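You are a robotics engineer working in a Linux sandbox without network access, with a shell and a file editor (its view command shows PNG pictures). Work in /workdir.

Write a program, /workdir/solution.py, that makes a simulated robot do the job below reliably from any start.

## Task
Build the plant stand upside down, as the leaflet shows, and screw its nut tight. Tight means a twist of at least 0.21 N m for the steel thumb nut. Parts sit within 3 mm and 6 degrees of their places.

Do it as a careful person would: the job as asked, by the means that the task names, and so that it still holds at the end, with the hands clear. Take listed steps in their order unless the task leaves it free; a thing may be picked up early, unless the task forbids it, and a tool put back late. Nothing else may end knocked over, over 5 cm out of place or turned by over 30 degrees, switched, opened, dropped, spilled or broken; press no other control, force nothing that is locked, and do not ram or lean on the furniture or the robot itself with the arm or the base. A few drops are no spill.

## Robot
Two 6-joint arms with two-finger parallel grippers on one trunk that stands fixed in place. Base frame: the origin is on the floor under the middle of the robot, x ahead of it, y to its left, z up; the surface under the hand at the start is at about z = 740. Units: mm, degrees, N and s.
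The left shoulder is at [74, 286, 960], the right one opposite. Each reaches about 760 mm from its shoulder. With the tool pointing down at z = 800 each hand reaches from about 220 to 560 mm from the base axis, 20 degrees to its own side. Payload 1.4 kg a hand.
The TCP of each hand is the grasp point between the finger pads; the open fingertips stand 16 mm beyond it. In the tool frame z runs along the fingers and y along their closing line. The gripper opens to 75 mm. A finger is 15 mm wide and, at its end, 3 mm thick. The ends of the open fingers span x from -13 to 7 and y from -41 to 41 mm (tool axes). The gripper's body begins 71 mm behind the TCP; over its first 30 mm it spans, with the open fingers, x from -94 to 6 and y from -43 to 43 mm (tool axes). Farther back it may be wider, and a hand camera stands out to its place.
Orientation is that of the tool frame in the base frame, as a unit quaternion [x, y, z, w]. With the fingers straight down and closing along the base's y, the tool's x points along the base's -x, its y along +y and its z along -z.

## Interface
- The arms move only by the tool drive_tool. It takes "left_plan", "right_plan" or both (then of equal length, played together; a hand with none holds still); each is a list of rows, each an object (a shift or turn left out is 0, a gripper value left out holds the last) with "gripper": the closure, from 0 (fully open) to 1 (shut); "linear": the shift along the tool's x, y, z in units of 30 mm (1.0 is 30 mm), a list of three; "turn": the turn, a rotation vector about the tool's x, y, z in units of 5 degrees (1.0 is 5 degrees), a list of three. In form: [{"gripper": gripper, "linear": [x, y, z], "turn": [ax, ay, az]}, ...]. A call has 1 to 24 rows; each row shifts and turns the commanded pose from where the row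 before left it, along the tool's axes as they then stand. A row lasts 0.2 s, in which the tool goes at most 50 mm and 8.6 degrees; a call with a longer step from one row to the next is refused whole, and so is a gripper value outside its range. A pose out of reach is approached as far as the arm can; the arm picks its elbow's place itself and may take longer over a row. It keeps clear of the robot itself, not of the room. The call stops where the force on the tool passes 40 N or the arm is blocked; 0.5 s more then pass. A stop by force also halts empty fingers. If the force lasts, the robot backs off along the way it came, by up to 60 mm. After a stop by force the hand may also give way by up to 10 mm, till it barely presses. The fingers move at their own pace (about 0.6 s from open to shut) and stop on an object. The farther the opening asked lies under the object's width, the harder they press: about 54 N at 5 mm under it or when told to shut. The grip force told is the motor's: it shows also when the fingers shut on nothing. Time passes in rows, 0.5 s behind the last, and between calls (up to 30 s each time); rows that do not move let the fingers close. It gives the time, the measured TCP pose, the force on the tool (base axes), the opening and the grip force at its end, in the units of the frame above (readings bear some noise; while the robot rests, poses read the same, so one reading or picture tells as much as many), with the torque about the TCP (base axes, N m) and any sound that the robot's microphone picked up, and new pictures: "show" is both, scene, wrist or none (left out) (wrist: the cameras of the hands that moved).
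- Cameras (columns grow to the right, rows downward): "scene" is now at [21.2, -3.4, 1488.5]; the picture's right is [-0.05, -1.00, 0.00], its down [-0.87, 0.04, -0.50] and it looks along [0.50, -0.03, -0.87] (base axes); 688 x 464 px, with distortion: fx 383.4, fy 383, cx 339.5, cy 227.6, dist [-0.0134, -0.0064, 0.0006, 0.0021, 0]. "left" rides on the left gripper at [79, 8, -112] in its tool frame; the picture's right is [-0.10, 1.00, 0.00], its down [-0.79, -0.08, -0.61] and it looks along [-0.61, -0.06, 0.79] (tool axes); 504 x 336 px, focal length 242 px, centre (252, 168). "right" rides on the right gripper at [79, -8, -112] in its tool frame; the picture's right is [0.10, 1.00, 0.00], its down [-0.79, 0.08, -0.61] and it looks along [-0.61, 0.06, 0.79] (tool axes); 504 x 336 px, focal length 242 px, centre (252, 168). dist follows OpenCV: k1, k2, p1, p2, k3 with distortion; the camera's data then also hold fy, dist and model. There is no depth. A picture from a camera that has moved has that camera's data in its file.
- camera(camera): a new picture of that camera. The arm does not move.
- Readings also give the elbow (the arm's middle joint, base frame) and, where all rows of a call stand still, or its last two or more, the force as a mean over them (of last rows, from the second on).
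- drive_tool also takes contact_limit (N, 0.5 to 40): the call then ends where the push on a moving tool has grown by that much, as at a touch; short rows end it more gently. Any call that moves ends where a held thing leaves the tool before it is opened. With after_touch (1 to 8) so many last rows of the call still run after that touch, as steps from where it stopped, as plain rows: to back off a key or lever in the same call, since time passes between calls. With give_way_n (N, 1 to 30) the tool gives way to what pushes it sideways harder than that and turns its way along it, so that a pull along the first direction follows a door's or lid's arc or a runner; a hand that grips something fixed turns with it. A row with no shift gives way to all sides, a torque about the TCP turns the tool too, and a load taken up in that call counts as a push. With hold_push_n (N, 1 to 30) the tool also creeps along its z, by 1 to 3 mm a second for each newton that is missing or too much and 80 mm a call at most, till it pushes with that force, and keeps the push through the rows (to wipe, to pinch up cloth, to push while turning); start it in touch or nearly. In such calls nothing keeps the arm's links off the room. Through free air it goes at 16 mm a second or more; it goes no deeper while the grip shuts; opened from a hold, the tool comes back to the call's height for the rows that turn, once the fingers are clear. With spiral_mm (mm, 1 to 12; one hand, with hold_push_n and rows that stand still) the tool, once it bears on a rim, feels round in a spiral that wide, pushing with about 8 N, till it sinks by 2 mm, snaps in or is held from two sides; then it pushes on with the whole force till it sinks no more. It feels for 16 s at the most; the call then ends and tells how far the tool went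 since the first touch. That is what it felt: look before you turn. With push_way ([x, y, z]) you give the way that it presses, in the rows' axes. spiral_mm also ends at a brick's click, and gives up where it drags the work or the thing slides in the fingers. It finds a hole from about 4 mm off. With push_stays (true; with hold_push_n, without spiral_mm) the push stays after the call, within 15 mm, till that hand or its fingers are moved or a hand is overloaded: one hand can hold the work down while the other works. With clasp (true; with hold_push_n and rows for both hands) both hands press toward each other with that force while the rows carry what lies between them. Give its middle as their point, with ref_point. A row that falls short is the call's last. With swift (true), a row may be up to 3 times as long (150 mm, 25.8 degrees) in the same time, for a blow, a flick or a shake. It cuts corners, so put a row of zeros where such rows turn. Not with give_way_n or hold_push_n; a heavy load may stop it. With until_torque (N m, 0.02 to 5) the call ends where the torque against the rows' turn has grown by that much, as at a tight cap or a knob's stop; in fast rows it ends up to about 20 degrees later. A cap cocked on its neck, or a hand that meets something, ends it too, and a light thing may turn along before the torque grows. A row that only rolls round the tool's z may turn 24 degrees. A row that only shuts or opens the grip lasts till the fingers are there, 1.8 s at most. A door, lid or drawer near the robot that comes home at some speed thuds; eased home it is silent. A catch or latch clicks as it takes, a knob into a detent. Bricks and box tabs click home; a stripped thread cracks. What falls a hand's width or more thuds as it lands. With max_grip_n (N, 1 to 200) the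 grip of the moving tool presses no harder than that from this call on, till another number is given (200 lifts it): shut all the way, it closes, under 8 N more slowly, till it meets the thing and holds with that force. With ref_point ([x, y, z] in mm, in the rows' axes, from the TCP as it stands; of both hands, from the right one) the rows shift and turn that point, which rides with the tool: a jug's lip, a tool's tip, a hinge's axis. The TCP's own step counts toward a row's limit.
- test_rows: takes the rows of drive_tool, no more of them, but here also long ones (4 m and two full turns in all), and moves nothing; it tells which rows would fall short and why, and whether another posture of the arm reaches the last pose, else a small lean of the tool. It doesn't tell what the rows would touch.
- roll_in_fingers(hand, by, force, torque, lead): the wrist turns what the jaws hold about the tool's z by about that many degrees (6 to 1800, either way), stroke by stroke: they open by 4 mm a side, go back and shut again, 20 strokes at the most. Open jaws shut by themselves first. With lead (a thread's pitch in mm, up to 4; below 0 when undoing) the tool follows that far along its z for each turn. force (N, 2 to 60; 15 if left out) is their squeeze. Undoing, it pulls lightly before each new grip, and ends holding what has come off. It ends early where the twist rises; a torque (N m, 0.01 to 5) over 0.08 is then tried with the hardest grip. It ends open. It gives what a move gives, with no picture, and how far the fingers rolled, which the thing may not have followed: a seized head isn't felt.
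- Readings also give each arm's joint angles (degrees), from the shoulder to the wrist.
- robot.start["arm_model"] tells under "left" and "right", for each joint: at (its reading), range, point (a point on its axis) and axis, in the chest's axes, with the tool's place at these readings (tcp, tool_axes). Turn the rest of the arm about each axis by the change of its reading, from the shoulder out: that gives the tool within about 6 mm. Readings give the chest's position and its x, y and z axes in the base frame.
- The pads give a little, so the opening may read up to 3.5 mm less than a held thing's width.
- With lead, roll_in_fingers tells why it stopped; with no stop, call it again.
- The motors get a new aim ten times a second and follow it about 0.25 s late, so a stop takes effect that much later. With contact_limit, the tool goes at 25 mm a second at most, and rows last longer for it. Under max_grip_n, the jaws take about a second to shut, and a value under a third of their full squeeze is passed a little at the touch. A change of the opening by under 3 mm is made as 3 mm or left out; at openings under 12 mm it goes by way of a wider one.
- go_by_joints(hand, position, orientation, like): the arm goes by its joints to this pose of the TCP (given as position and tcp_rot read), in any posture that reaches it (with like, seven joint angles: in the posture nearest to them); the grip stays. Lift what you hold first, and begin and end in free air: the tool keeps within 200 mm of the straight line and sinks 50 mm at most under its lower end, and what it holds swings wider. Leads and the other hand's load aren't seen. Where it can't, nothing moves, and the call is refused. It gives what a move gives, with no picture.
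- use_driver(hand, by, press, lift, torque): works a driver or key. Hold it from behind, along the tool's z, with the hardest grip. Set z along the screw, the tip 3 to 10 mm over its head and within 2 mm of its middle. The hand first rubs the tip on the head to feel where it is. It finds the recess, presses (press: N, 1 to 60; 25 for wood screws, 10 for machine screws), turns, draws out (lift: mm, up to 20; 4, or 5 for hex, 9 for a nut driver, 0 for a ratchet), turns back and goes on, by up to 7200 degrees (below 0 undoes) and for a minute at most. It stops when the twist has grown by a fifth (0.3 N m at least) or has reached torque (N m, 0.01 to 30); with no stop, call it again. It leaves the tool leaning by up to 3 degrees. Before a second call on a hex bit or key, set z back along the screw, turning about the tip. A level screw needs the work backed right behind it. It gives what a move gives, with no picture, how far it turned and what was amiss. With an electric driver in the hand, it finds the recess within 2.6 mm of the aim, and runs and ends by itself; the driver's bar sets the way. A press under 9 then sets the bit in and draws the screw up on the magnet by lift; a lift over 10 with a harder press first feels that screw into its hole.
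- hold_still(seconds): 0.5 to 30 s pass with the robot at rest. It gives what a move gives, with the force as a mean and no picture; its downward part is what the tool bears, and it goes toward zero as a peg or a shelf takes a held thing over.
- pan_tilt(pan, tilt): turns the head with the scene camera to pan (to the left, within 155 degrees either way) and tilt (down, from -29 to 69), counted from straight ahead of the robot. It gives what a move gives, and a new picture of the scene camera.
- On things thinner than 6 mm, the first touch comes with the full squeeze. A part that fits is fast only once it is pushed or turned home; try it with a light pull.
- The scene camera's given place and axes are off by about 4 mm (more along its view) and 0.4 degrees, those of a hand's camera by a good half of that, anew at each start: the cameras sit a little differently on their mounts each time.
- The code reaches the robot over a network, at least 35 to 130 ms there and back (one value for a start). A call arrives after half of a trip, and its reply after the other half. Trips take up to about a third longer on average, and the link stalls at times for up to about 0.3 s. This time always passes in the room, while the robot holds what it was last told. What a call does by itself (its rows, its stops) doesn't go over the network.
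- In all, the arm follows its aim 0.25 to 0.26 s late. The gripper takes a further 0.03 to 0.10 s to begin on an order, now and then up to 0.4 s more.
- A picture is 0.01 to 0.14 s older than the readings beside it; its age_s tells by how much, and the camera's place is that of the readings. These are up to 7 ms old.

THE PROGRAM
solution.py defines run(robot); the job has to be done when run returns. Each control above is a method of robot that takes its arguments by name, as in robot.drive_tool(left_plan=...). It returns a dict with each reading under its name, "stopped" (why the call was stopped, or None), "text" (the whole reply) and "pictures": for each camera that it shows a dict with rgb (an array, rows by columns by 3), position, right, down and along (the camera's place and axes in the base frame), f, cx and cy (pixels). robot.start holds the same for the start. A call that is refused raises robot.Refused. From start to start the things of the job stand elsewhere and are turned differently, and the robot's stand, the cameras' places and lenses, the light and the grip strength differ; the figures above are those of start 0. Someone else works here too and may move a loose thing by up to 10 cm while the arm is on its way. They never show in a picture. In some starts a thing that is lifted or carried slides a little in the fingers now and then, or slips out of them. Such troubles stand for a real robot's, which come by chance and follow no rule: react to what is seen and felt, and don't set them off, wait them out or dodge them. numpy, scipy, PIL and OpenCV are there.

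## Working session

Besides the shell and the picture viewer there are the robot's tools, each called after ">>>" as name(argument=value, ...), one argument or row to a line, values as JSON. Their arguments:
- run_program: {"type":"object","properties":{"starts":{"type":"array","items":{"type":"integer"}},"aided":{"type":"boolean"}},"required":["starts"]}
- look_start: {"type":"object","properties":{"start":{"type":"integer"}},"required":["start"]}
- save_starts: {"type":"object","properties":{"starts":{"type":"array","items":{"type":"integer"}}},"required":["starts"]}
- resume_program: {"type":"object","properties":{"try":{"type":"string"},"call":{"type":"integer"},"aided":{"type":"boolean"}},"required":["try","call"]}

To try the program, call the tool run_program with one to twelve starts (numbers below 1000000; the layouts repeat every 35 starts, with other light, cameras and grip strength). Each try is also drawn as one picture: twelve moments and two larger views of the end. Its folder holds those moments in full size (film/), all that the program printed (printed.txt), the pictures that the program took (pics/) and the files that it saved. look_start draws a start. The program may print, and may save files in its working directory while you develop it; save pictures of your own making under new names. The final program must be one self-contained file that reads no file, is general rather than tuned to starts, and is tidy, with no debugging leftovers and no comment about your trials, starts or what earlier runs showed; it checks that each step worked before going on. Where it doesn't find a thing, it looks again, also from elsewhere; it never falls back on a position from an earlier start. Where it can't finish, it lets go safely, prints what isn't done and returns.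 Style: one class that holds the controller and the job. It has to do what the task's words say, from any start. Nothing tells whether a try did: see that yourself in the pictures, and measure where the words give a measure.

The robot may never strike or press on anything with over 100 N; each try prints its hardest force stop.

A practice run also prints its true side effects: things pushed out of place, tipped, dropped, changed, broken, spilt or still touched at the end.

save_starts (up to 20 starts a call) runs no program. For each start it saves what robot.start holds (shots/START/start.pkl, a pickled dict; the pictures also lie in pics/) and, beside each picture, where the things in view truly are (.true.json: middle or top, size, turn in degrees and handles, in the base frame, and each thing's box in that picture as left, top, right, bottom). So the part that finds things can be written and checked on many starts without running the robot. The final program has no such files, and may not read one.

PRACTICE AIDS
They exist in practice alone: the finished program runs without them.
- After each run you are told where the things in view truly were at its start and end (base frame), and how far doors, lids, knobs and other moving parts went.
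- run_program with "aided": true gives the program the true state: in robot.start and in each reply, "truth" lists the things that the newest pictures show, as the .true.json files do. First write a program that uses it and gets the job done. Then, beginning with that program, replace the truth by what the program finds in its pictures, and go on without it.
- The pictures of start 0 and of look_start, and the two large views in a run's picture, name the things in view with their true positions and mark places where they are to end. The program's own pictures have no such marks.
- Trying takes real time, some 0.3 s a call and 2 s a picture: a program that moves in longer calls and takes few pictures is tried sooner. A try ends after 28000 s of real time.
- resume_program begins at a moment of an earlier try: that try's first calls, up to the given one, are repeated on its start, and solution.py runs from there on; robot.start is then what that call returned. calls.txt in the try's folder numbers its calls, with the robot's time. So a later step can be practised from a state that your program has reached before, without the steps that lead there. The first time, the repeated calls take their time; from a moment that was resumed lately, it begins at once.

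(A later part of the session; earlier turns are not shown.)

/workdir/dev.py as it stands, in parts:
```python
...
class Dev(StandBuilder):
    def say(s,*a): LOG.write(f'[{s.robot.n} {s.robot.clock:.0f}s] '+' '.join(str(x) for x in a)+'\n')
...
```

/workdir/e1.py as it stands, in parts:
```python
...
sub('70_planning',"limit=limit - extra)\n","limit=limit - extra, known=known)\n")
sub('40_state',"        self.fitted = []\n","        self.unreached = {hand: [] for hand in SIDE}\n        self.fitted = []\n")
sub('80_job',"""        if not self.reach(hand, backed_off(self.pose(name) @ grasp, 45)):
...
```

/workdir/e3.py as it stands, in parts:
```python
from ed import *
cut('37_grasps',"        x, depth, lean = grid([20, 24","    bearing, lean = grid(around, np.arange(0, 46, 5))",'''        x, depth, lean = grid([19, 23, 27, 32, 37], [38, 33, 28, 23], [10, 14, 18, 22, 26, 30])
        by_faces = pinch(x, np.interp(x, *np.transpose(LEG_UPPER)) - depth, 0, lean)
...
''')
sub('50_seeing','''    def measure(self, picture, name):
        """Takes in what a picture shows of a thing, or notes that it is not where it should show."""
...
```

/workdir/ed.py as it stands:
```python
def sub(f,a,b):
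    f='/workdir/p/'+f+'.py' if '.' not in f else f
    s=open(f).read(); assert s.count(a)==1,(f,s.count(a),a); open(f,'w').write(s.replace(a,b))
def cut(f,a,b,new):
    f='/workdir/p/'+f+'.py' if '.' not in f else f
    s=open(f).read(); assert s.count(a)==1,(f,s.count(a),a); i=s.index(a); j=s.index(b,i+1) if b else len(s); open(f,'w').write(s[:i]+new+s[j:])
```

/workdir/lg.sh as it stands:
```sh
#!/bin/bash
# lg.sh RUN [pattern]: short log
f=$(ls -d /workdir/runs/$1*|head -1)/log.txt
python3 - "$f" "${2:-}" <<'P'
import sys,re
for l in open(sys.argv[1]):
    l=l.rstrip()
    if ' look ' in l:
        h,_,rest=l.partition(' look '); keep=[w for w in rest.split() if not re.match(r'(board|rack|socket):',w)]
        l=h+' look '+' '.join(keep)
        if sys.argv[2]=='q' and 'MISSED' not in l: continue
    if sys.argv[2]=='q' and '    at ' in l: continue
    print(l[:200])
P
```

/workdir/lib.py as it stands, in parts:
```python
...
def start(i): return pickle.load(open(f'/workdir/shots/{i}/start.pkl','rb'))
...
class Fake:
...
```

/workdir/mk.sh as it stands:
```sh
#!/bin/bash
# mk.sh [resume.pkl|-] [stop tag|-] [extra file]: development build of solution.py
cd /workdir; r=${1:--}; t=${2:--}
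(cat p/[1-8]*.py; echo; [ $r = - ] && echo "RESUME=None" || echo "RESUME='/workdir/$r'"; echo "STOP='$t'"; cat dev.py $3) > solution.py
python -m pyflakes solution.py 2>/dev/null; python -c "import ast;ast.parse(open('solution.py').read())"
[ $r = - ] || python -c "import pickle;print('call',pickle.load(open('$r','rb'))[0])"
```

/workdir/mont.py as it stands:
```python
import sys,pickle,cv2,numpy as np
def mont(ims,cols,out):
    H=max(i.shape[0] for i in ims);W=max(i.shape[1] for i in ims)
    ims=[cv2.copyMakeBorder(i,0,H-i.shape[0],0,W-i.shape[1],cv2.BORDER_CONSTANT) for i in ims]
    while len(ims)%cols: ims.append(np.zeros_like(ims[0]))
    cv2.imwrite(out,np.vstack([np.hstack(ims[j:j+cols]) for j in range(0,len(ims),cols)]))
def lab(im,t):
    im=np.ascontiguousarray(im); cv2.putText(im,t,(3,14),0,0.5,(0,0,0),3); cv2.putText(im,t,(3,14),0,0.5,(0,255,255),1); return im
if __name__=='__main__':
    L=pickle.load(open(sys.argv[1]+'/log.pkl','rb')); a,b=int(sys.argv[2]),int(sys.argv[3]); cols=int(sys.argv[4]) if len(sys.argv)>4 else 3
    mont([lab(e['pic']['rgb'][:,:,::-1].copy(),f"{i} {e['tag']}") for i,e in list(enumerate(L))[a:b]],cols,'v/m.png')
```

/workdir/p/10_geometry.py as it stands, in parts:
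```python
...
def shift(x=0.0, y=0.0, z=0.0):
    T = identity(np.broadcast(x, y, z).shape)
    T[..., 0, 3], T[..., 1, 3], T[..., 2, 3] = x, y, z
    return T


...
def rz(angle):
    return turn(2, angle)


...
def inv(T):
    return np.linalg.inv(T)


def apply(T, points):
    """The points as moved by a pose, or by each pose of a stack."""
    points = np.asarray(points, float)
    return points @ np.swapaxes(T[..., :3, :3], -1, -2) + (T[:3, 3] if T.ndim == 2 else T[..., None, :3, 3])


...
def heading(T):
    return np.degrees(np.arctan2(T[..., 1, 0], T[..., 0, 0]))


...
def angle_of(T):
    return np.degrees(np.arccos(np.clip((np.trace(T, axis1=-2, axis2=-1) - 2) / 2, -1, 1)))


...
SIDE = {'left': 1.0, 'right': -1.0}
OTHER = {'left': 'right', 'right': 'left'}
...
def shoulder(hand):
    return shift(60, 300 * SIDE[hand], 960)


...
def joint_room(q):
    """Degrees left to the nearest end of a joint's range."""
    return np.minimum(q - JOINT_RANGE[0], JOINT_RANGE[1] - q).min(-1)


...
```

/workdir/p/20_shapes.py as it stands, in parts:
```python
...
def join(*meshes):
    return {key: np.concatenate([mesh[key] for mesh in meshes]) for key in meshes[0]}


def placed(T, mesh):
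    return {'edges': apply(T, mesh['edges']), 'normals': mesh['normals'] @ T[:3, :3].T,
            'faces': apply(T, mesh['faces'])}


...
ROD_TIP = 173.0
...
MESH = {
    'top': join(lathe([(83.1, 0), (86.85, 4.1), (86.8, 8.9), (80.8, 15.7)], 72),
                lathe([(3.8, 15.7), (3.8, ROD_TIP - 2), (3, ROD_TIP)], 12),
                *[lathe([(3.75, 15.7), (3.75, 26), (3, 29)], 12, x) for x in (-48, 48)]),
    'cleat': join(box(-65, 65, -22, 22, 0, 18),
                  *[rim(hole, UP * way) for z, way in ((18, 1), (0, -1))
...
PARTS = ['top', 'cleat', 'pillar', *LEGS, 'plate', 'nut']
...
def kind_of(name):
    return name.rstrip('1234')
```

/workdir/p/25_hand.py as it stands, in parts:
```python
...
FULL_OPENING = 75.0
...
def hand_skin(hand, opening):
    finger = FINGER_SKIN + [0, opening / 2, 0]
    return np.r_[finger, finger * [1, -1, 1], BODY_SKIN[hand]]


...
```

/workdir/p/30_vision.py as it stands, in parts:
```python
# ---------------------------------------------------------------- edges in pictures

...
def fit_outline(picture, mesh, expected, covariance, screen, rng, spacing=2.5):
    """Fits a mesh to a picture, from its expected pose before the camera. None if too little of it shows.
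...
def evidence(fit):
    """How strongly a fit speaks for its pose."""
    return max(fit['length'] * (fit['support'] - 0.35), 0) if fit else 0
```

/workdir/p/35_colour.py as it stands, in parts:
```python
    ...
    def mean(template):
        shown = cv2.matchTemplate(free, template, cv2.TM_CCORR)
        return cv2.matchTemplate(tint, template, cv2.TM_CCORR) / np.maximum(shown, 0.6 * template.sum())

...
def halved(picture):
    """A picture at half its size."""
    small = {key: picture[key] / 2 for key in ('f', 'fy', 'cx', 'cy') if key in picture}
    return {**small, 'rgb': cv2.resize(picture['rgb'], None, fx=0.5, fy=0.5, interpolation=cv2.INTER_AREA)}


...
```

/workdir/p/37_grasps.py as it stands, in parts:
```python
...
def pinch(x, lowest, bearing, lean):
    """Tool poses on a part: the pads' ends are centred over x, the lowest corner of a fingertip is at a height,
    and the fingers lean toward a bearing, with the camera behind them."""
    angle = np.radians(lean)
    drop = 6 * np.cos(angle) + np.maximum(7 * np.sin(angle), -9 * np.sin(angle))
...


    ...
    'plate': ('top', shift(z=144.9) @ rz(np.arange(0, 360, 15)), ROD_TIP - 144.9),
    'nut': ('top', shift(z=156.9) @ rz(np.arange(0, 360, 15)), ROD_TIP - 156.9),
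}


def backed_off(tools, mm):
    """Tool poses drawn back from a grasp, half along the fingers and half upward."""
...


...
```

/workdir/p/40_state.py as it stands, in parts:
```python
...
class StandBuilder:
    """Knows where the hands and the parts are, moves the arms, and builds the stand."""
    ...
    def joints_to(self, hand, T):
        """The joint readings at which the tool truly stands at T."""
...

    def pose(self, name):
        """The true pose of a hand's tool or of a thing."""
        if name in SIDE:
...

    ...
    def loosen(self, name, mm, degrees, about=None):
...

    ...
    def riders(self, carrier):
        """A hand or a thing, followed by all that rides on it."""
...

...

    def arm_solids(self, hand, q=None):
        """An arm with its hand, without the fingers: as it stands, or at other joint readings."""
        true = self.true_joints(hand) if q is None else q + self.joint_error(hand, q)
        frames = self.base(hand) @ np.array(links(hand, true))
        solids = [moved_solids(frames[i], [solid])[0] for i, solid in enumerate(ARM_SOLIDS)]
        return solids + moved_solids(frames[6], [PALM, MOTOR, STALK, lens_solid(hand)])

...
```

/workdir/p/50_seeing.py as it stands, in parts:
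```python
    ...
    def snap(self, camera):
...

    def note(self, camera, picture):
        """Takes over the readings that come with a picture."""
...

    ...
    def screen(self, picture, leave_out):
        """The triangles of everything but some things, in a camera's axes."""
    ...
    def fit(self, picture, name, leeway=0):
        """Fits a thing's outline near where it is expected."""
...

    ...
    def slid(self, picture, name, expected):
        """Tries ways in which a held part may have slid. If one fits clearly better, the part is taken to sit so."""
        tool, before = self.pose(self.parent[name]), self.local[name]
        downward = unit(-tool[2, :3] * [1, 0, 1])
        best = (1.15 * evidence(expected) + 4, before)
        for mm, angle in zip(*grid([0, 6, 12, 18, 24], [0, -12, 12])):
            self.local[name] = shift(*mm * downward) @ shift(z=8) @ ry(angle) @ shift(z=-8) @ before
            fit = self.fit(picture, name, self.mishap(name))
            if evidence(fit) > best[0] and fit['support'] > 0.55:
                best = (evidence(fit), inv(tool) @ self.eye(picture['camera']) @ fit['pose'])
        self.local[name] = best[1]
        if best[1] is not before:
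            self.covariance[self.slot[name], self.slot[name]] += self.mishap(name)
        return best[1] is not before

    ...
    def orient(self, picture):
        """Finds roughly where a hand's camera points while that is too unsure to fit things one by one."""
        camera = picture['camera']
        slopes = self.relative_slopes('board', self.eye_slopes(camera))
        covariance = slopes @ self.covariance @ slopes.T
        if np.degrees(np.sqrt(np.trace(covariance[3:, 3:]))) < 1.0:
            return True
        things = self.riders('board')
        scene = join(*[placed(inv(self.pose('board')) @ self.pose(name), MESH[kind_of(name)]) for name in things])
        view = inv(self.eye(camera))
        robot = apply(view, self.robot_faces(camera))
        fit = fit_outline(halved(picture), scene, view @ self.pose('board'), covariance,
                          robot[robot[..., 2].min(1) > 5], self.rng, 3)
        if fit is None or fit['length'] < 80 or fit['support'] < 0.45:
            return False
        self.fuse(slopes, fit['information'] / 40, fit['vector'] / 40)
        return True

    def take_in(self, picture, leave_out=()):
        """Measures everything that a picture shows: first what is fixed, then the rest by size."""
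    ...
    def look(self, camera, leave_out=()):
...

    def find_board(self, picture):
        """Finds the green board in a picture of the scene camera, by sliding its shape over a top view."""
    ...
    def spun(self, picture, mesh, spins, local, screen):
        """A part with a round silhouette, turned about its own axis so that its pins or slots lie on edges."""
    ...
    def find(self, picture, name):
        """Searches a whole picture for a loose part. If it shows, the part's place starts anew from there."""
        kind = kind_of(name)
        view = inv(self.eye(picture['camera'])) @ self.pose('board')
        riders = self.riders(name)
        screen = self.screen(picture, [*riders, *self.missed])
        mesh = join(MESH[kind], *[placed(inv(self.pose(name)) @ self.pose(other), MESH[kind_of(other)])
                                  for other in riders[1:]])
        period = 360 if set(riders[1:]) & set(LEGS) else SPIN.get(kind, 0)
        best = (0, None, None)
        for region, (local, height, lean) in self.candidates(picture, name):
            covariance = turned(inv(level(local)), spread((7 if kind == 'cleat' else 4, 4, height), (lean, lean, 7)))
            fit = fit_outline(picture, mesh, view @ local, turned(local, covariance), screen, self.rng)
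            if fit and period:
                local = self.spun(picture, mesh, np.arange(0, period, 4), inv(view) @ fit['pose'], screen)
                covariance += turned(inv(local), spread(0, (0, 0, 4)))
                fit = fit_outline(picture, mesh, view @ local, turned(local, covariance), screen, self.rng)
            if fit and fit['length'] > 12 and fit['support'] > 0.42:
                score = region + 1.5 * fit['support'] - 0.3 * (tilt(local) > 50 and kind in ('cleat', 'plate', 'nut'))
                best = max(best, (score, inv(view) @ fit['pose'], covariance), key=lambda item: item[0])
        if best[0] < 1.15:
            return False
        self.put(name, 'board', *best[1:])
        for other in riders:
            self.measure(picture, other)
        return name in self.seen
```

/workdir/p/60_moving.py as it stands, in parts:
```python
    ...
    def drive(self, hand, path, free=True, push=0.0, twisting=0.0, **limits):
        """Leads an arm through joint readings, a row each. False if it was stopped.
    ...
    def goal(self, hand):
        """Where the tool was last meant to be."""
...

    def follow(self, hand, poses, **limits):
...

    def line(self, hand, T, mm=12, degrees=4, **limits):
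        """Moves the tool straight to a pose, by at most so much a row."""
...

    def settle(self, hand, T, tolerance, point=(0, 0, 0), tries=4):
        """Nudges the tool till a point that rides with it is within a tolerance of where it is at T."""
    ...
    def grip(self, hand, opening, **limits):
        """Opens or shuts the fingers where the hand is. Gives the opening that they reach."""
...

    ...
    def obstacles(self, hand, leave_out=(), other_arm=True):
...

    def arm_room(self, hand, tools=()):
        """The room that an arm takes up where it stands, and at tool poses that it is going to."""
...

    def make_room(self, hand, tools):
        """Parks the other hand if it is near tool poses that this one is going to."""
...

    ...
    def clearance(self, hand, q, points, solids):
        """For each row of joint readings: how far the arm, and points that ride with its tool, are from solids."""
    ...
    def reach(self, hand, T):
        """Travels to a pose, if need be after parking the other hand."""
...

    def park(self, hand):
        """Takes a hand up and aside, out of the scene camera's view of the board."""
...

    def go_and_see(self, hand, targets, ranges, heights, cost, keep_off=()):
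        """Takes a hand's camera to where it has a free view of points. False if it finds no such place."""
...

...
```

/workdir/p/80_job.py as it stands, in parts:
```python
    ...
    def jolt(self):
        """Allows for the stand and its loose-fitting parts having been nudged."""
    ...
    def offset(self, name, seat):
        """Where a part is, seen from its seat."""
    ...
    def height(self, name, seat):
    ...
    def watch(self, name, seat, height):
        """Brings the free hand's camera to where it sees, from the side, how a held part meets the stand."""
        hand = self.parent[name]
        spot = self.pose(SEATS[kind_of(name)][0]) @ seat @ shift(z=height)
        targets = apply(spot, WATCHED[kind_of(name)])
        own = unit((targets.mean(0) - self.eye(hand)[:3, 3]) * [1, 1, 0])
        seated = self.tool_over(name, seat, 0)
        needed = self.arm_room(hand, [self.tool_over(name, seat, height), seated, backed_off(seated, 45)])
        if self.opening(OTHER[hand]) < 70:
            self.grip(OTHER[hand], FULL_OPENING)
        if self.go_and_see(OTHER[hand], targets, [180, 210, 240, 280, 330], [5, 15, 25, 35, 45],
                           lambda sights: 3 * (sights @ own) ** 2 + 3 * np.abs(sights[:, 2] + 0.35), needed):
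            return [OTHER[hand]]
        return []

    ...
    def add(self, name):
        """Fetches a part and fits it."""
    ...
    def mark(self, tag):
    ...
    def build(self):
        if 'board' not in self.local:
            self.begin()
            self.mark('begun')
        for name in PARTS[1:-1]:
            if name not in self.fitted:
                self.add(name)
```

```bash
cd /workdir; export OMP_NUM_THREADS=1 OPENBLAS_NUM_THREADS=1
python - <<'E'
from ed import *
sub('37_grasps',"""    'nut': ('top', shift(z=156.9) @ rz(np.arange(0, 360, 15)), ROD_TIP - 156.9),
}
""","""    'nut': ('top', shift(z=164.4) @ rz(np.arange(0, 360, 15)), ROD_TIP - 164.4),
}
NUT_HOME = shift(z=156.9)  # The nut's seat is where its thread begins; from there it is screwed down to here.
TWIST = 0.34  # N m: what the nut is tightened to, with room for the reading's error
""")
sub('50_seeing',"if evidence(fit) > best[0] and fit['support'] > 0.55:","if evidence(fit) > best[0] and fit['support'] > 0.55 and fit['length'] > 30:")
sub('80_job',"""        if self.go_and_see(OTHER[hand], targets, [180, 210, 240, 280, 330], [5, 15, 25, 35, 45],
                           lambda sights: 3 * (sights @ own) ** 2 + 3 * np.abs(sights[:, 2] + 0.35), needed):""",
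"""        past_fingers = 0.65 * (name == 'nut')
        if self.go_and_see(OTHER[hand], targets, [180, 210, 240, 280, 330], [5, 15, 25, 35, 45], lambda sights:
                           3 * (np.abs(sights @ own) - past_fingers) ** 2 + 3 * np.abs(sights[:, 2] + 0.35), needed):""")
E
cat > p/85_nut.py <<'E'

    # ------------------------------------------------------------ screwing

    def on_nut(self, bearings, lean):
        """Tool poses that hold the nut anywhere on its way down the thread."""
        return shift(*(self.pose('top') @ NUT_HOME)[:3, 3]) @ pinch(0, 4, bearings, lean)

    def choose_stroke(self):
        """The hand, the clockwise bearings and the lean of the longest stroke that can turn the nut."""
        best = (60, None)
        for hand in SIDE:
            x, y, _ = (self.pose('top') - shoulder(hand))[:3, 3]
            bearings = np.degrees(np.arctan2(y, x)) + np.arange(120, -121, -8)
            points = hand_skin(hand, 44)
            around = self.obstacles(hand, ['plate', 'nut'], False)
            for lean in (15, 20, 25, 30):
                q = self.joints_to(hand, self.on_nut(bearings, lean))
                good = (joint_room(q) > 9) & (q[:, 2] > 45) & (self.clearance(hand, q, points, around) > 8)
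                run = max((np.array(run)[good[run]] for run in np.split(np.arange(len(q)), np.flatnonzero(~good))), key=len)
                spare = max(len(run) - 21, 0)
                run = run[spare // 2:][:21]
                if 8 * len(run) - 2 * (lean - 15) > best[0]:
                    best = (8 * len(run) - 2 * (lean - 15), (hand, bearings[run], lean))
        return best[1]

    def follow_stand(self, cameras):
        """Measures the stand and its nut anew, after the stand may have been turned along."""
        self.jolt()
        self.loosen('top', (1, 1, 0), (0, 0, 2))
        self.loosen('nut', (0.1, 0.1, 0.6), (0.2, 0.2, 0))
        for camera in cameras:
            picture = self.snap(camera)
            if camera == cameras[0]:
                self.local['top'] = self.spun(picture, self.whole('top'), np.arange(-90, 9, 1.5), self.local['top'],
                                              self.screen(picture, self.riders('top')))
            self.take_in(picture)

    def stroke(self, hand, tools, idle):
        """Turns the gripped nut through tool poses. Gives the twist that it took at the end, in N m.

        While the nut runs freely, the readings of the twist are added to idle: they are the joints' friction.
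        From just above its home, the hand presses the stand onto the board so that it does not turn along.
        """
        high = self.height('nut', NUT_HOME) > 1.3
        at, push, twists = 0, 1.5, [0.0] * 3
        while at < len(tools) - 1 and np.mean(twists[-3:]) < TWIST and twists[-1] < 1.5 * TWIST:
            if twists[-1] > 0.17 or not high:
                push = 8 + 0.5 * max(sum(twist > 0.2 for twist in twists) - 4, 0)
            count = 5 if push < 2 else 2 if twists[-1] < 0.17 else 1
            part = tools[at + 1:at + 1 + count]
            at += count
            if not self.follow(hand, np.r_[part, [part[-1]] * 2], free=False, push=push):
                break
            reading = self.reply[hand + '_ft_torque'][2]
            twists.append(reading - np.median(idle))
            if push < 2:
                idle.append(reading)
        self.drive(hand, [self.wanted[hand]] * 2, free=False, push=np.array([push / 2, 0]) * (not self.reply['stopped']))
        self.say('stroke', np.round(twists[3:], 2).tolist(), 'push', push, 'idle', np.median(idle))
        return np.mean(sorted(twists)[-3:])

    def tighten(self):
        """Screws the nut down, stroke by stroke, till it takes the twist that it should."""
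        plan = self.choose_stroke()
        if plan is None:
            raise RuntimeError('the nut is out of reach for turning')
        hand, bearings, lean = plan
        middle = len(bearings) // 2
        tools = self.on_nut(bearings, lean)
        needed = self.arm_room(hand, np.r_[tools[::4], tools[-1:], backed_off(tools[middle:middle + 1], 30)])
        self.make_room(hand, tools[::4])
        self.grip(hand, 48)
        if not self.reach(hand, backed_off(tools[middle], 25)):
            raise RuntimeError('the nut is out of reach for turning')
        self.grip(OTHER[hand], FULL_OPENING)
        watching = self.go_and_see(OTHER[hand], apply(self.pose('nut'), [(0, 0, 0), (0, 0, -7)]), [200, 240, 280, 330],
                                   [5, 15, 25, 35], lambda sights: 3 * np.abs(sights[:, 2] + 0.2), needed)
        cameras = [hand, OTHER[hand]][:1 + watching]
        self.follow_stand(cameras)
        self.line(hand, self.on_nut(bearings[middle], lean), mm=6)
        idle, reached = [0.1], 0.0
        for _ in range(45):
            tools = self.on_nut(bearings, lean)
            self.follow(hand, tools[np.argmin(angle_of(inv(tools) @ self.goal(hand)))::-1])
            self.follow_stand(cameras)
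            tools = self.on_nut(bearings, lean)
            self.settle(hand, tools[0], 1.2)
            if abs(self.grip(hand, 0) - 28.6) < 2:
                reached = self.stroke(hand, tools, idle)
            self.drive(hand, [self.joints[hand]], free=False)
            self.grip(hand, 44)
            self.say('nut at', self.offset('nut', NUT_HOME), 'top', self.pose('top')[:3, 3], heading(self.pose('top')))
            if reached >= TWIST:
                break
        self.follow_stand(cameras)
        self.line(hand, backed_off(self.goal(hand), 20), mm=6)
        self.twist = reached
E
python - <<'E'
from ed import *
sub('50_seeing',"""        mesh = join(MESH[kind], *[placed(inv(self.pose(name)) @ self.pose(other), MESH[kind_of(other)])
                                  for other in riders[1:]])
""","""        mesh = self.whole(name)
""")
sub('50_seeing',"""        things = self.riders('board')
        scene = join(*[placed(inv(self.pose('board')) @ self.pose(name), MESH[kind_of(name)]) for name in things])
""","")
sub('50_seeing',"fit = fit_outline(halved(picture), scene, view","fit = fit_outline(halved(picture), self.whole('board'), view")
sub('40_state',"""    def arm_solids(self, hand, q=None):""","""    def whole(self, name):
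        \"\"\"One mesh of a thing and all that rides on it, in its axes.\"\"\"
        view = inv(self.pose(name))
        return join(*[placed(view @ self.pose(rider), MESH[kind_of(rider)]) for rider in self.riders(name)])

    def arm_solids(self, hand, q=None):""")
sub('80_job',"""        for name in PARTS[1:-1]:
            if name not in self.fitted:
                self.add(name)
""","""        for name in PARTS[1:]:
            if name not in self.fitted:
                self.add(name)
        self.tighten()
        self.mark('tight')
        for hand in SIDE:
            self.park(hand)
        self.look('scene')
""")
E
cat > x7.py <<'E'
def MAIN(b):
    b.fitted.append('nut'); b.tighten(); b.say('twist',b.twist)
    for h in SIDE: b.park(h)
    b.look('scene')
E
./mk.sh runs/026_start36/st/stroke9.pkl - x7.py
```

```text
call 462
```

>>> resume_program(
  try="026_start36",
  call=462,
)

```text
start 36: the program ran to its end; ended at 865 s after 91 calls; force stops 0; side effects: none; picture: runs/029_start36/film.png
truly, at the start (base frame, mm): round stand top middle [527.0, -132.0, 839.0], turned -89.0 degrees; maple cleat middle [362.0, -39.0, 761.0], turned -89.0 degrees; turned pillar middle [495.0, 291.0, 803.0], turned 13.0 degrees; curved walnut leg middle [514.0, -303.0, 810.0], turned 1.0 degrees; curved walnut leg middle [514.0, -359.0, 810.0], turned 1.0 degrees; curved walnut leg middle [515.0, -415.0, 810.0], turned 1.0 degrees; curved walnut leg middle [516.0, -471.0, 810.0], turned 1.0 degrees; brass leg plate middle [588.0, 36.0, 758.0], turned -110.0 degrees; steel thumb nut middle [467.0, 123.0, 760.0], turned -59.0 degrees; leg holder middle [490.0, -387.0, 768.0], turned -89.0 degrees; pillar holder middle [563.0,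 158.0, 763.0], turned -89.0 degrees
truly, at the end (base frame, mm): round stand top middle [392.0, -121.0, 839.0], turned 79.0 degrees; maple cleat middle [392.0, -121.0, 777.0], turned 79.0 degrees; turned pillar middle [392.0, -121.0, 833.0], turned 167.0 degrees; curved walnut leg middle [377.0, -184.0, 904.0], turned -103.0 degrees; curved walnut leg middle [329.0, -106.0, 904.0], turned 167.0 degrees; curved walnut leg middle [454.0, -21.0, 759.0], turned 177.0 degrees; curved walnut leg middle [373.0, 7.0, 767.0], turned 30.0 degrees; brass leg plate middle [392.0, -121.0, 903.0], turned -140.0 degrees; steel thumb nut middle [392.0, -121.0, 917.0], turned 124.0 degrees; leg holder middle [490.0, -386.0, 768.0], turned -89.0 degrees
fitted ['cleat', 'pillar', 'leg1', 'leg2', 'plate', 'nut'] real 204s cpu 9s
```

```bash
cd /workdir; ./lg.sh 029 | cut -c1-220
```

```text
[467 738s] look right doubt 0.4 top:0.59/42/1 cleat:0.82/51/3 pillar:0.74/76/2 leg1:0.67/197/5 leg2:0.64/124/2 plate:0.81/121/3 nut:0.86/86/1
[468 738s] look left doubt 0.4 pillar:0.76/139/2 leg1:0.58/31/1 leg2:0.86/100/2 plate:0.71/78/0 nut:0.73/38/1
[471 744s] look right doubt 0.4 top:0.66/94/0 cleat:0.76/38/0 pillar:0.88/124/1 leg1:0.66/152/3 leg2:0.91/143/1 plate:0.81/142/2 nut:0.85/95/1
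[472 744s] look left doubt 0.4 pillar:0.75/138/0 leg1:0.61/17/0 leg2:0.87/100/1 plate:0.70/78/0 nut:0.69/38/0
[482 759s] stroke [-0.06, -0.02, -0.03, -0.0] push 1.5 idle 0.04
[484 761s] nut at [ 0.8 -0.5  2. ] top [ 397.4 -119.7  752.2] -92.98379309420599
[486 766s] look right doubt 0.4 top:0.66/94/0 cleat:0.78/37/1 pillar:0.89/123/1 leg1:0.67/144/1 leg2:0.89/157/1 plate:0.79/142/1 nut:0.86/95/2
[487 766s] look left doubt 0.4 pillar:0.74/138/1 leg1:0.62/17/0 leg2:0.86/100/1 plate:0.72/78/0 nut:0.79/34/0
[493 778s] stroke [-0.02, -0.01, -0.02, -0.02] push 1.5 idle 0.03
[495 780s] nut at [ 0.7 -0.5  1.5] top [ 397.1 -119.4  752.2] -92.81619339010255
[497 785s] look right doubt 0.4 top:0.65/94/0 cleat:0.91/37/2 pillar:0.87/122/2 leg1:0.68/151/1 leg2:0.91/155/1 plate:0.83/139/2 nut:0.86/95/1
[498 785s] look left doubt 0.4 pillar:0.77/138/0 leg1:0.61/17/0 leg2:0.85/102/0 plate:0.75/77/0 nut:0.72/34/1
[511 804s] stroke [0.04, 0.03, 0.03, 0.03, 0.04, 0.01, 0.06, 0.02, -0.04, -0.02] push 8.0 idle 0.03
[513 806s] nut at [ 0.7 -0.5  1.2] top [ 397.  -119.3  752.2] -92.87567448387628
[515 811s] look right doubt 0.4 top:0.67/92/0 cleat:0.85/37/0 pillar:0.87/122/1 leg1:0.65/148/1 leg2:0.90/153/0 plate:0.81/138/1 nut:0.84/95/2
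[516 811s] look left doubt 0.4 pillar:0.76/137/1 leg1:0.68/15/0 leg2:0.86/102/1 plate:0.71/75/0 nut:0.85/43/1
[530 830s] stroke [0.02, -0.01, 0.05, 0.03, 0.1, 0.09, 0.11, 0.18, 0.2, 0.26, 0.33, 0.33] push 8.0 idle 0.03
[532 833s] nut at [ 0.8 -0.5  0.8] top [ 397.2 -119.   752.2] -92.65847897799043
[534 838s] look right doubt 0.5 top:0.67/90/3 cleat:0.79/46/2 pillar:0.85/131/1 leg1:0.68/165/2 leg2:0.89/119/2 plate:0.81/132/1 nut:0.85/95/1
[535 838s] look left doubt 0.4 pillar:0.75/142/1 leg1:0.71/18/0 leg2:0.86/107/1 plate:0.71/76/0 nut:0.81/46/0
[544 848s] stroke [0.39, 0.4, 0.39] push 8.0 idle 0.03
[546 851s] nut at [ 0.9 -0.5  0.3] top [ 397.2 -116.3  752.2] -96.02455048255435
[547 851s] look right doubt 0.4 top:0.65/107/1 cleat:0.91/16/3 pillar:0.81/92/4 leg1:0.88/75/3 leg2:0.88/204/5 plate:0.79/129/5 nut:0.77/97/2
[548 851s] look left doubt 0.3 pillar:0.78/125/1 leg1:0.64/24/4 leg2:0.81/118/3 plate:0.71/74/1 nut:0.88/48/0
[549 853s] twist 0.39333333333333337
[553 864s] look scene top:0.59/147/7 cleat:0.87/72/2 pillar:0.80/42/0 leg1:0.79/59/5 leg2:0.76/37/2 plate:0.83/49/0 nut:0.74/30/1
[553 864s] END ['cleat', 'pillar', 'leg1', 'leg2', 'plate', 'nut']
```

```bash
cd /workdir; wc -l p/*.py | tail -1; ./mk.sh - -; tail -3 solution.py
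```

```text
  2043 total
    except Exception: LOG.write(traceback.format_exc()); print(traceback.format_exc()[-500:])
    b.say('END',b.fitted); print('fitted',b.fitted,f'real {time.time()-t:.0f}s cpu {time.process_time():.0f}s')
def MAIN(b): b.build()
```

>>> run_program(
  starts=[72,73,74,77],
)

```text
start 72: the program ran to its end; ended at 0 s after 0 calls; force stops 0; side effects: none; picture: runs/030_start72/film.png
truly, at the start (base frame, mm): round stand top middle [408.0, 170.0, 839.0], turned 179.0 degrees; maple cleat middle [322.0, 342.0, 761.0], turned 107.0 degrees; turned pillar middle [523.0, 404.0, 815.0], turned -71.0 degrees; curved walnut leg middle [502.0, -141.0, 810.0], turned 0.0 degrees; curved walnut leg middle [502.0, -197.0, 810.0], turned 0.0 degrees; curved walnut leg middle [502.0, -253.0, 810.0], turned 0.0 degrees; curved walnut leg middle [502.0, -309.0, 810.0], turned 0.0 degrees; brass leg plate middle [549.0, 199.0, 758.0], turned -90.0 degrees; steel thumb nut middle [423.0, 411.0, 760.0], turned -17.0 degrees; pillar holder middle [559.0, 319.0, 763.0], turned -90.0 degrees; leg holder middle [477.0, -225.0, 768.0], turned -90.0 degrees; plant stand board middle [478.0, 29.0, 746.0], turned -90.0 degrees
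truly, at the end (base frame, mm): round stand top middle [408.0, 170.0, 839.0], turned 179.0 degrees; maple cleat middle [322.0, 342.0, 761.0], turned 107.0 degrees; turned pillar middle [523.0, 404.0, 815.0], turned -71.0 degrees; curved walnut leg middle [502.0, -141.0, 810.0], turned 0.0 degrees; curved walnut leg middle [502.0, -197.0, 810.0], turned 0.0 degrees; curved walnut leg middle [502.0, -253.0, 810.0], turned 0.0 degrees; curved walnut leg middle [502.0, -309.0, 810.0], turned 0.0 degrees; brass leg plate middle [549.0, 199.0, 758.0], turned -90.0 degrees; steel thumb nut middle [423.0, 411.0, 760.0], turned -17.0 degrees; pillar holder middle [559.0, 319.0, 763.0], turned -90.0 degrees; leg holder middle [477.0, -225.0, 768.0], turned -90.0 degrees; plant stand board middle [478.0, 29.0, 746.0], turned -90.0 degrees

    ~~~~~~~~~^^^^^^^^^^^^^^^^
  File "solution.py", line 2086, in find
    ok=super().find(p,name); s.shot(p)
  File "solution.py", line 1231, in find
    mesh = self.whole(name)
  File "solution.py", line 985, in whole
    view = inv(self.pose(name))
               ~~~~~~~~~^^^^^^
  File "solution.py", line 899, in pose
    return np.eye(4) if name is None else self.pose(self.parent[name]) @ self.local[name]
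                                                    ~~~~~~~~~~~^^^^^^
KeyError: 'top'

fitted [] real 1s cpu 1s

start 73: the program ran to its end; ended at 0 s after 0 calls; force stops 0; side effects: none; picture: runs/030_start73/film.png
truly, at the start (base frame, mm): round stand top middle [309.0, -13.0, 839.0], turned 109.0 degrees; maple cleat middle [234.0, 193.0, 761.0], turned 6.0 degrees; turned pillar middle [424.0, 371.0, 815.0], turned 72.0 degrees; curved walnut leg middle [417.0, -175.0, 810.0], turned 3.0 degrees; curved walnut leg middle [421.0, -231.0, 810.0], turned 3.0 degrees; curved walnut leg middle [424.0, -287.0, 810.0], turned 3.0 degrees; curved walnut leg middle [427.0, -343.0, 810.0], turned 3.0 degrees; brass leg plate middle [521.0, 17.0, 758.0], turned 66.0 degrees; steel thumb nut middle [269.0, 338.0, 760.0], turned -119.0 degrees; leg holder middle [397.0, -260.0, 768.0], turned -87.0 degrees; plant stand board middle [383.0, -7.0, 746.0], turned -87.0 degrees; pillar holder middle [446.0, 287.0, 763.0], turned -87.0 degrees; plant stand leaflet middle [695.0, -27.0, 873.0], turned -89.0 degrees
truly, at the end (base frame, mm): round stand top middle [309.0, -13.0, 839.0], turned 109.0 degrees; maple cleat middle [234.0, 193.0, 761.0], turned 6.0 degrees; turned pillar middle [424.0, 371.0, 815.0], turned 72.0 degrees; curved walnut leg middle [417.0, -175.0, 810.0], turned 3.0 degrees; curved walnut leg middle [421.0, -231.0, 810.0], turned 3.0 degrees; curved walnut leg middle [424.0, -287.0, 810.0], turned 3.0 degrees; curved walnut leg middle [427.0, -343.0, 810.0], turned 3.0 degrees; brass leg plate middle [521.0, 17.0, 758.0], turned 66.0 degrees; steel thumb nut middle [269.0, 338.0, 760.0], turned -119.0 degrees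; leg holder middle [397.0, -260.0, 768.0], turned -87.0 degrees; plant stand board middle [383.0, -7.0, 746.0], turned -87.0 degrees; pillar holder middle [446.0, 287.0, 763.0], turned -87.0 degrees; plant stand leaflet middle [695.0, -27.0, 873.0], turned -89.0 degrees

    ~~~~~~~~~^^^^^^^^^^^^^^^^
  File "solution.py", line 2086, in find
    ok=super().find(p,name); s.shot(p)
  File "solution.py", line 1231, in find
    mesh = self.whole(name)
  File "solution.py", line 985, in whole
    view = inv(self.pose(name))
               ~~~~~~~~~^^^^^^
  File "solution.py", line 899, in pose
    return np.eye(4) if name is None else self.pose(self.parent[name]) @ self.local[name]
                                                    ~~~~~~~~~~~^^^^^^
KeyError: 'top'

fitted [] real 1s cpu 1s

start 74: the program ran to its end; ended at 0 s after 0 calls; force stops 0; side effects: none; picture: runs/030_start74/film.png
truly, at the start (base frame, mm): round stand top middle [425.0, 80.0, 839.0], turned -90.0 degrees; maple cleat middle [264.0, 267.0, 761.0], turned -180.0 degrees; turned pillar middle [347.0, 347.0, 775.0], turned 10.0 degrees; curved walnut leg middle [409.0, -90.0, 810.0], turned 0.0 degrees; curved walnut leg middle [409.0, -146.0, 810.0], turned 0.0 degrees; curved walnut leg middle [409.0, -202.0, 810.0], turned 0.0 degrees; curved walnut leg middle [409.0, -258.0, 810.0], turned 0.0 degrees; brass leg plate middle [533.0, 266.0, 758.0], turned -85.0 degrees; steel thumb nut middle [396.0, 496.0, 748.0], turned -96.0 degrees; pillar holder middle [465.0, 370.0, 763.0], turned -90.0 degrees; plant stand board middle [385.0, 80.0, 746.0], turned -90.0 degrees; leg holder middle [384.0, -174.0, 768.0], turned -90.0 degrees; plant stand leaflet middle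 [685.0, 55.0, 873.0], turned -89.0 degrees
truly, at the end (base frame, mm): round stand top middle [425.0, 80.0, 839.0], turned -90.0 degrees; maple cleat middle [264.0, 267.0, 761.0], turned -180.0 degrees; turned pillar middle [347.0, 347.0, 775.0], turned 10.0 degrees; curved walnut leg middle [409.0, -90.0, 810.0], turned 0.0 degrees; curved walnut leg middle [409.0, -146.0, 810.0], turned 0.0 degrees; curved walnut leg middle [409.0, -202.0, 810.0], turned 0.0 degrees; curved walnut leg middle [409.0, -258.0, 810.0], turned 0.0 degrees; brass leg plate middle [533.0, 266.0, 758.0], turned -85.0 degrees; steel thumb nut middle [396.0, 496.0, 748.0], turned -96.0 degrees; pillar holder middle [465.0, 370.0, 763.0], turned -90.0 degrees; plant stand board middle [385.0, 80.0, 746.0], turned -90.0 degrees; leg holder middle [384.0, -174.0, 768.0], turned -90.0 degrees; plant stand leaflet middle [685.0, 55.0, 873.0], turned -89.0 degrees

    ~~~~~~~~~^^^^^^^^^^^^^^^^
  File "solution.py", line 2086, in find
    ok=super().find(p,name); s.shot(p)
  File "solution.py", line 1231, in find
    mesh = self.whole(name)
  File "solution.py", line 985, in whole
    view = inv(self.pose(name))
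               ~~~~~~~~~^^^^^^
  File "solution.py", line 899, in pose
    return np.eye(4) if name is None else self.pose(self.parent[name]) @ self.local[name]
                                                    ~~~~~~~~~~~^^^^^^
KeyError: 'top'

fitted [] real 1s cpu 1s

start 77: the program ran to its end; ended at 0 s after 0 calls; force stops 0; side effects: none; picture: runs/030_start77/film.png
truly, at the start (base frame, mm): round stand top middle [529.0, -15.0, 839.0], turned -89.0 degrees; maple cleat middle [353.0, 108.0, 761.0], turned -96.0 degrees; turned pillar middle [376.0, 335.0, 815.0], turned 36.0 degrees; curved walnut leg middle [517.0, -186.0, 810.0], turned 1.0 degrees; curved walnut leg middle [518.0, -242.0, 810.0], turned 1.0 degrees; curved walnut leg middle [519.0, -298.0, 810.0], turned 1.0 degrees; curved walnut leg middle [520.0, -354.0, 810.0], turned 1.0 degrees; brass leg plate middle [537.0, 134.0, 758.0], turned -21.0 degrees; steel thumb nut middle [355.0, 242.0, 760.0], turned 82.0 degrees; leg holder middle [493.0, -270.0, 768.0], turned -89.0 degrees; plant stand board middle [489.0, -16.0, 746.0], turned -89.0 degrees; pillar holder middle [564.0, 275.0, 763.0], turned -89.0 degrees
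truly, at the end (base frame, mm): round stand top middle [529.0, -15.0, 839.0], turned -89.0 degrees; maple cleat middle [353.0, 108.0, 761.0], turned -96.0 degrees; turned pillar middle [376.0, 335.0, 815.0], turned 36.0 degrees; curved walnut leg middle [517.0, -186.0, 810.0], turned 1.0 degrees; curved walnut leg middle [518.0, -242.0, 810.0], turned 1.0 degrees; curved walnut leg middle [519.0, -298.0, 810.0], turned 1.0 degrees; curved walnut leg middle [520.0, -354.0, 810.0], turned 1.0 degrees; brass leg plate middle [537.0, 134.0, 758.0], turned -21.0 degrees; steel thumb nut middle [355.0, 242.0, 760.0], turned 82.0 degrees; leg holder middle [493.0, -270.0, 768.0], turned -89.0 degrees; plant stand board middle [489.0, -16.0, 746.0], turned -89.0 degrees; pillar holder middle [564.0, 275.0, 763.0], turned -89.0 degrees

    ~~~~~~~~~^^^^^^^^^^^^^^^^
  File "solution.py", line 2086, in find
    ok=super().find(p,name); s.shot(p)
  File "solution.py", line 1231, in find
    mesh = self.whole(name)
  File "solution.py", line 985, in whole
    view = inv(self.pose(name))
               ~~~~~~~~~^^^^^^
  File "solution.py", line 899, in pose
    return np.eye(4) if name is None else self.pose(self.parent[name]) @ self.local[name]
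                                                    ~~~~~~~~~~~^^^^^^
KeyError: 'top'

fitted [] real 1s cpu 1s
```

```bash
cd /workdir; ls runs | tail -5
```

```text
029_start36
030_start72
030_start73
030_start74
030_start77
```

```bash
cd /workdir; export OMP_NUM_THREADS=1 OPENBLAS_NUM_THREADS=1
python - <<'E'
from ed import *
sub('40_state',"""        view = inv(self.pose(name))
        return join(*[placed(view @ self.pose(rider), MESH[kind_of(rider)]) for rider in self.riders(name)])
""","""        return join(MESH[kind_of(name)], *[placed(self.local[rider], self.whole(rider))
                                           for rider in self.parent if self.parent[rider] == name])
""")
E
python - <<'E'
from lib import *
b=StandBuilder(Fake(start(2))); p=b.note('scene',b.reply['pictures']['scene']); print(b.find_board(p), b.find(p,'top'), b.pose('top')[:3,3], len(b.whole('board')['edges']))
E
./mk.sh - -
```

```text
True True [412.56 169.57 751.89] 1316
```

>>> run_program(
  starts=[72,73,74,77],
)

```text
start 72: the program ran to its end; ended at 1053 s after 657 calls; force stops 0; side effects: none; picture: runs/031_start72/film.png
truly, at the start (base frame, mm): round stand top middle [408.0, 170.0, 839.0], turned 179.0 degrees; maple cleat middle [322.0, 342.0, 761.0], turned 107.0 degrees; turned pillar middle [523.0, 404.0, 815.0], turned -71.0 degrees; curved walnut leg middle [502.0, -141.0, 810.0], turned 0.0 degrees; curved walnut leg middle [502.0, -197.0, 810.0], turned 0.0 degrees; curved walnut leg middle [502.0, -253.0, 810.0], turned 0.0 degrees; curved walnut leg middle [502.0, -309.0, 810.0], turned 0.0 degrees; brass leg plate middle [549.0, 199.0, 758.0], turned -90.0 degrees; steel thumb nut middle [423.0, 411.0, 760.0], turned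 -17.0 degrees; pillar holder middle [559.0, 319.0, 763.0], turned -90.0 degrees; leg holder middle [477.0, -225.0, 768.0], turned -90.0 degrees; plant stand board middle [478.0, 29.0, 746.0], turned -90.0 degrees
truly, at the end (base frame, mm): round stand top middle [345.0, 36.0, 839.0], turned -62.0 degrees; maple cleat middle [346.0, 36.0, 777.0], turned -62.0 degrees; turned pillar middle [346.0, 36.0, 833.0], turned -64.0 degrees; curved walnut leg middle [317.0, 94.0, 904.0], turned 116.0 degrees; curved walnut leg middle [288.0, 7.0, 904.0], turned -154.0 degrees; curved walnut leg middle [404.0, 64.0, 904.0], turned 26.0 degrees; curved walnut leg middle [374.0, -22.0, 904.0], turned -64.0 degrees; brass leg plate middle [345.0, 36.0, 903.0], turned -176.0 degrees; steel thumb nut middle [345.0, 36.0, 917.0], turned 122.0 degrees; leg holder middle [477.0, -224.0, 768.0], turned -90.0 degrees; pillar holder middle [559.0, 320.0, 763.0], turned -90.0 degrees
fitted ['cleat', 'pillar', 'leg1', 'leg2', 'leg3', 'leg4', 'plate', 'nut'] real 1462s cpu 106s

start 73: the program ran to its end; ended at 389 s after 261 calls; force stops 0; side effects: stand leg2 is still touched; picture: runs/031_start73/film.png
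truly, at the start (base frame, mm): round stand top middle [309.0, -13.0, 839.0], turned 109.0 degrees; maple cleat middle [234.0, 193.0, 761.0], turned 6.0 degrees; turned pillar middle [424.0, 371.0, 815.0], turned 72.0 degrees; curved walnut leg middle [417.0, -175.0, 810.0], turned 3.0 degrees; curved walnut leg middle [421.0, -231.0, 810.0], turned 3.0 degrees; curved walnut leg middle [424.0, -287.0, 810.0], turned 3.0 degrees; curved walnut leg middle [427.0, -343.0, 810.0], turned 3.0 degrees; brass leg plate middle [521.0, 17.0, 758.0], turned 66.0 degrees; steel thumb nut middle [269.0, 338.0, 760.0], turned -119.0 degrees; leg holder middle [397.0, -260.0, 768.0], turned -87.0 degrees; plant stand board middle [383.0, -7.0, 746.0], turned -87.0 degrees; pillar holder middle [446.0, 287.0, 763.0], turned -87.0 degrees; plant stand leaflet middle [695.0, -27.0, 873.0], turned -89.0 degrees
truly, at the end (base frame, mm): round stand top middle [309.0, -13.0, 839.0], turned 64.0 degrees; maple cleat middle [309.0, -12.0, 777.0], turned 64.0 degrees; turned pillar middle [309.0, -12.0, 833.0], turned 65.0 degrees; curved walnut leg middle [337.0, 47.0, 904.0], turned 65.0 degrees; curved walnut leg middle [367.0, -40.0, 965.0], turned -27.0 degrees; curved walnut leg middle [424.0, -287.0, 810.0], turned 3.0 degrees; curved walnut leg middle [427.0, -343.0, 810.0], turned 3.0 degrees; brass leg plate middle [521.0, 17.0, 758.0], turned 66.0 degrees; steel thumb nut middle [269.0, 338.0, 760.0], turned -119.0 degrees; plant stand board middle [383.0, -7.0, 746.0], turned -87.0 degrees; leg holder middle [397.0, -260.0, 768.0], turned -87.0 degrees; pillar holder middle [446.0, 287.0, 763.0], turned -87.0 degrees; plant stand leaflet middle [695.0, -27.0, 873.0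], turned -89.0 degrees
Traceback (most recent call last):
  File "solution.py", line 2114, in run
    try: MAIN(b)
         ~~~~^^^
  File "solution.py", line 2118, in MAIN
    def MAIN(b): b.build()
                 ~~~~~~~^^
  File "solution.py", line 1937, in build
    self.add(name)
    ~~~~~~~~^^^^^^
  File "solution.py", line 1926, in add
    raise RuntimeError(f'the {name} is not fitted')
RuntimeError: the leg2 is not fitted

fitted ['cleat', 'pillar', 'leg1'] real 425s cpu 56s

start 74: the program ran to its end; ended at 112 s after 64 calls; force stops 0; side effects: none; picture: runs/031_start74/film.png
truly, at the start (base frame, mm): round stand top middle [425.0, 80.0, 839.0], turned -90.0 degrees; maple cleat middle [264.0, 267.0, 761.0], turned -180.0 degrees; turned pillar middle [347.0, 347.0, 775.0], turned 10.0 degrees; curved walnut leg middle [409.0, -90.0, 810.0], turned 0.0 degrees; curved walnut leg middle [409.0, -146.0, 810.0], turned 0.0 degrees; curved walnut leg middle [409.0, -202.0, 810.0], turned 0.0 degrees; curved walnut leg middle [409.0, -258.0, 810.0], turned 0.0 degrees; brass leg plate middle [533.0, 266.0, 758.0], turned -85.0 degrees; steel thumb nut middle [396.0, 496.0, 748.0], turned -96.0 degrees; pillar holder middle [465.0, 370.0, 763.0], turned -90.0 degrees; plant stand board middle [385.0, 80.0, 746.0], turned -90.0 degrees; leg holder middle [384.0, -174.0, 768.0], turned -90.0 degrees; plant stand leaflet middle [685.0, 55.0, 873.0], turned -89.0 degrees
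truly, at the end (base frame, mm): round stand top middle [425.0, 80.0, 839.0], turned -90.0 degrees; maple cleat middle [425.0, 80.0, 777.0], turned -90.0 degrees; turned pillar middle [347.0, 347.0, 775.0], turned 10.0 degrees; curved walnut leg middle [409.0, -90.0, 810.0], turned 0.0 degrees; curved walnut leg middle [409.0, -146.0, 810.0], turned 0.0 degrees; curved walnut leg middle [409.0, -202.0, 810.0], turned 0.0 degrees; curved walnut leg middle [409.0, -258.0, 810.0], turned 0.0 degrees; brass leg plate middle [533.0, 266.0, 758.0], turned -85.0 degrees; steel thumb nut middle [396.0, 496.0, 748.0], turned -96.0 degrees; pillar holder middle [465.0, 370.0, 763.0], turned -90.0 degrees; plant stand board middle [385.0, 80.0, 746.0], turned -90.0 degrees; leg holder middle [384.0, -174.0, 768.0], turned -90.0 degrees; plant stand leaflet middle [685.0, 55.0, 873.0], turned -89.0 degrees
Traceback (most recent call last):
  File "solution.py", line 2114, in run
    try: MAIN(b)
         ~~~~^^^
  File "solution.py", line 2118, in MAIN
    def MAIN(b): b.build()
                 ~~~~~~~^^
  File "solution.py", line 1937, in build
    self.add(name)
    ~~~~~~~~^^^^^^
  File "solution.py", line 1926, in add
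    raise RuntimeError(f'the {name} is not fitted')
RuntimeError: the pillar is not fitted

fitted ['cleat'] real 101s cpu 26s

start 77: the program ran to its end; ended at 983 s after 608 calls; force stops 0; side effects: none; picture: runs/031_start77/film.png
truly, at the start (base frame, mm): round stand top middle [529.0, -15.0, 839.0], turned -89.0 degrees; maple cleat middle [353.0, 108.0, 761.0], turned -96.0 degrees; turned pillar middle [376.0, 335.0, 815.0], turned 36.0 degrees; curved walnut leg middle [517.0, -186.0, 810.0], turned 1.0 degrees; curved walnut leg middle [518.0, -242.0, 810.0], turned 1.0 degrees; curved walnut leg middle [519.0, -298.0, 810.0], turned 1.0 degrees; curved walnut leg middle [520.0, -354.0, 810.0], turned 1.0 degrees; brass leg plate middle [537.0, 134.0, 758.0], turned -21.0 degrees; steel thumb nut middle [355.0, 242.0, 760.0], turned 82.0 degrees; leg holder middle [493.0, -270.0, 768.0], turned -89.0 degrees; plant stand board middle [489.0, -16.0, 746.0], turned -89.0 degrees; pillar holder middle [564.0, 275.0, 763.0], turned -89.0 degrees
truly, at the end (base frame, mm): round stand top middle [428.0, -38.0, 839.0], turned 85.0 degrees; maple cleat middle [428.0, -38.0, 777.0], turned 85.0 degrees; turned pillar middle [428.0, -38.0, 833.0], turned 172.0 degrees; curved walnut leg middle [420.0, -102.0, 904.0], turned -98.0 degrees; curved walnut leg middle [364.0, -29.0, 904.0], turned 172.0 degrees; curved walnut leg middle [492.0, -46.0, 904.0], turned -8.0 degrees; curved walnut leg middle [437.0, 26.0, 904.0], turned 82.0 degrees; brass leg plate middle [428.0, -37.0, 903.0], turned -86.0 degrees; steel thumb nut middle [428.0, -38.0, 917.0], turned -131.0 degrees; leg holder middle [493.0, -271.0, 768.0],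 turned -89.0 degrees
fitted ['cleat', 'pillar', 'leg1', 'leg2', 'leg3', 'leg4', 'plate', 'nut'] real 1300s cpu 111s
```

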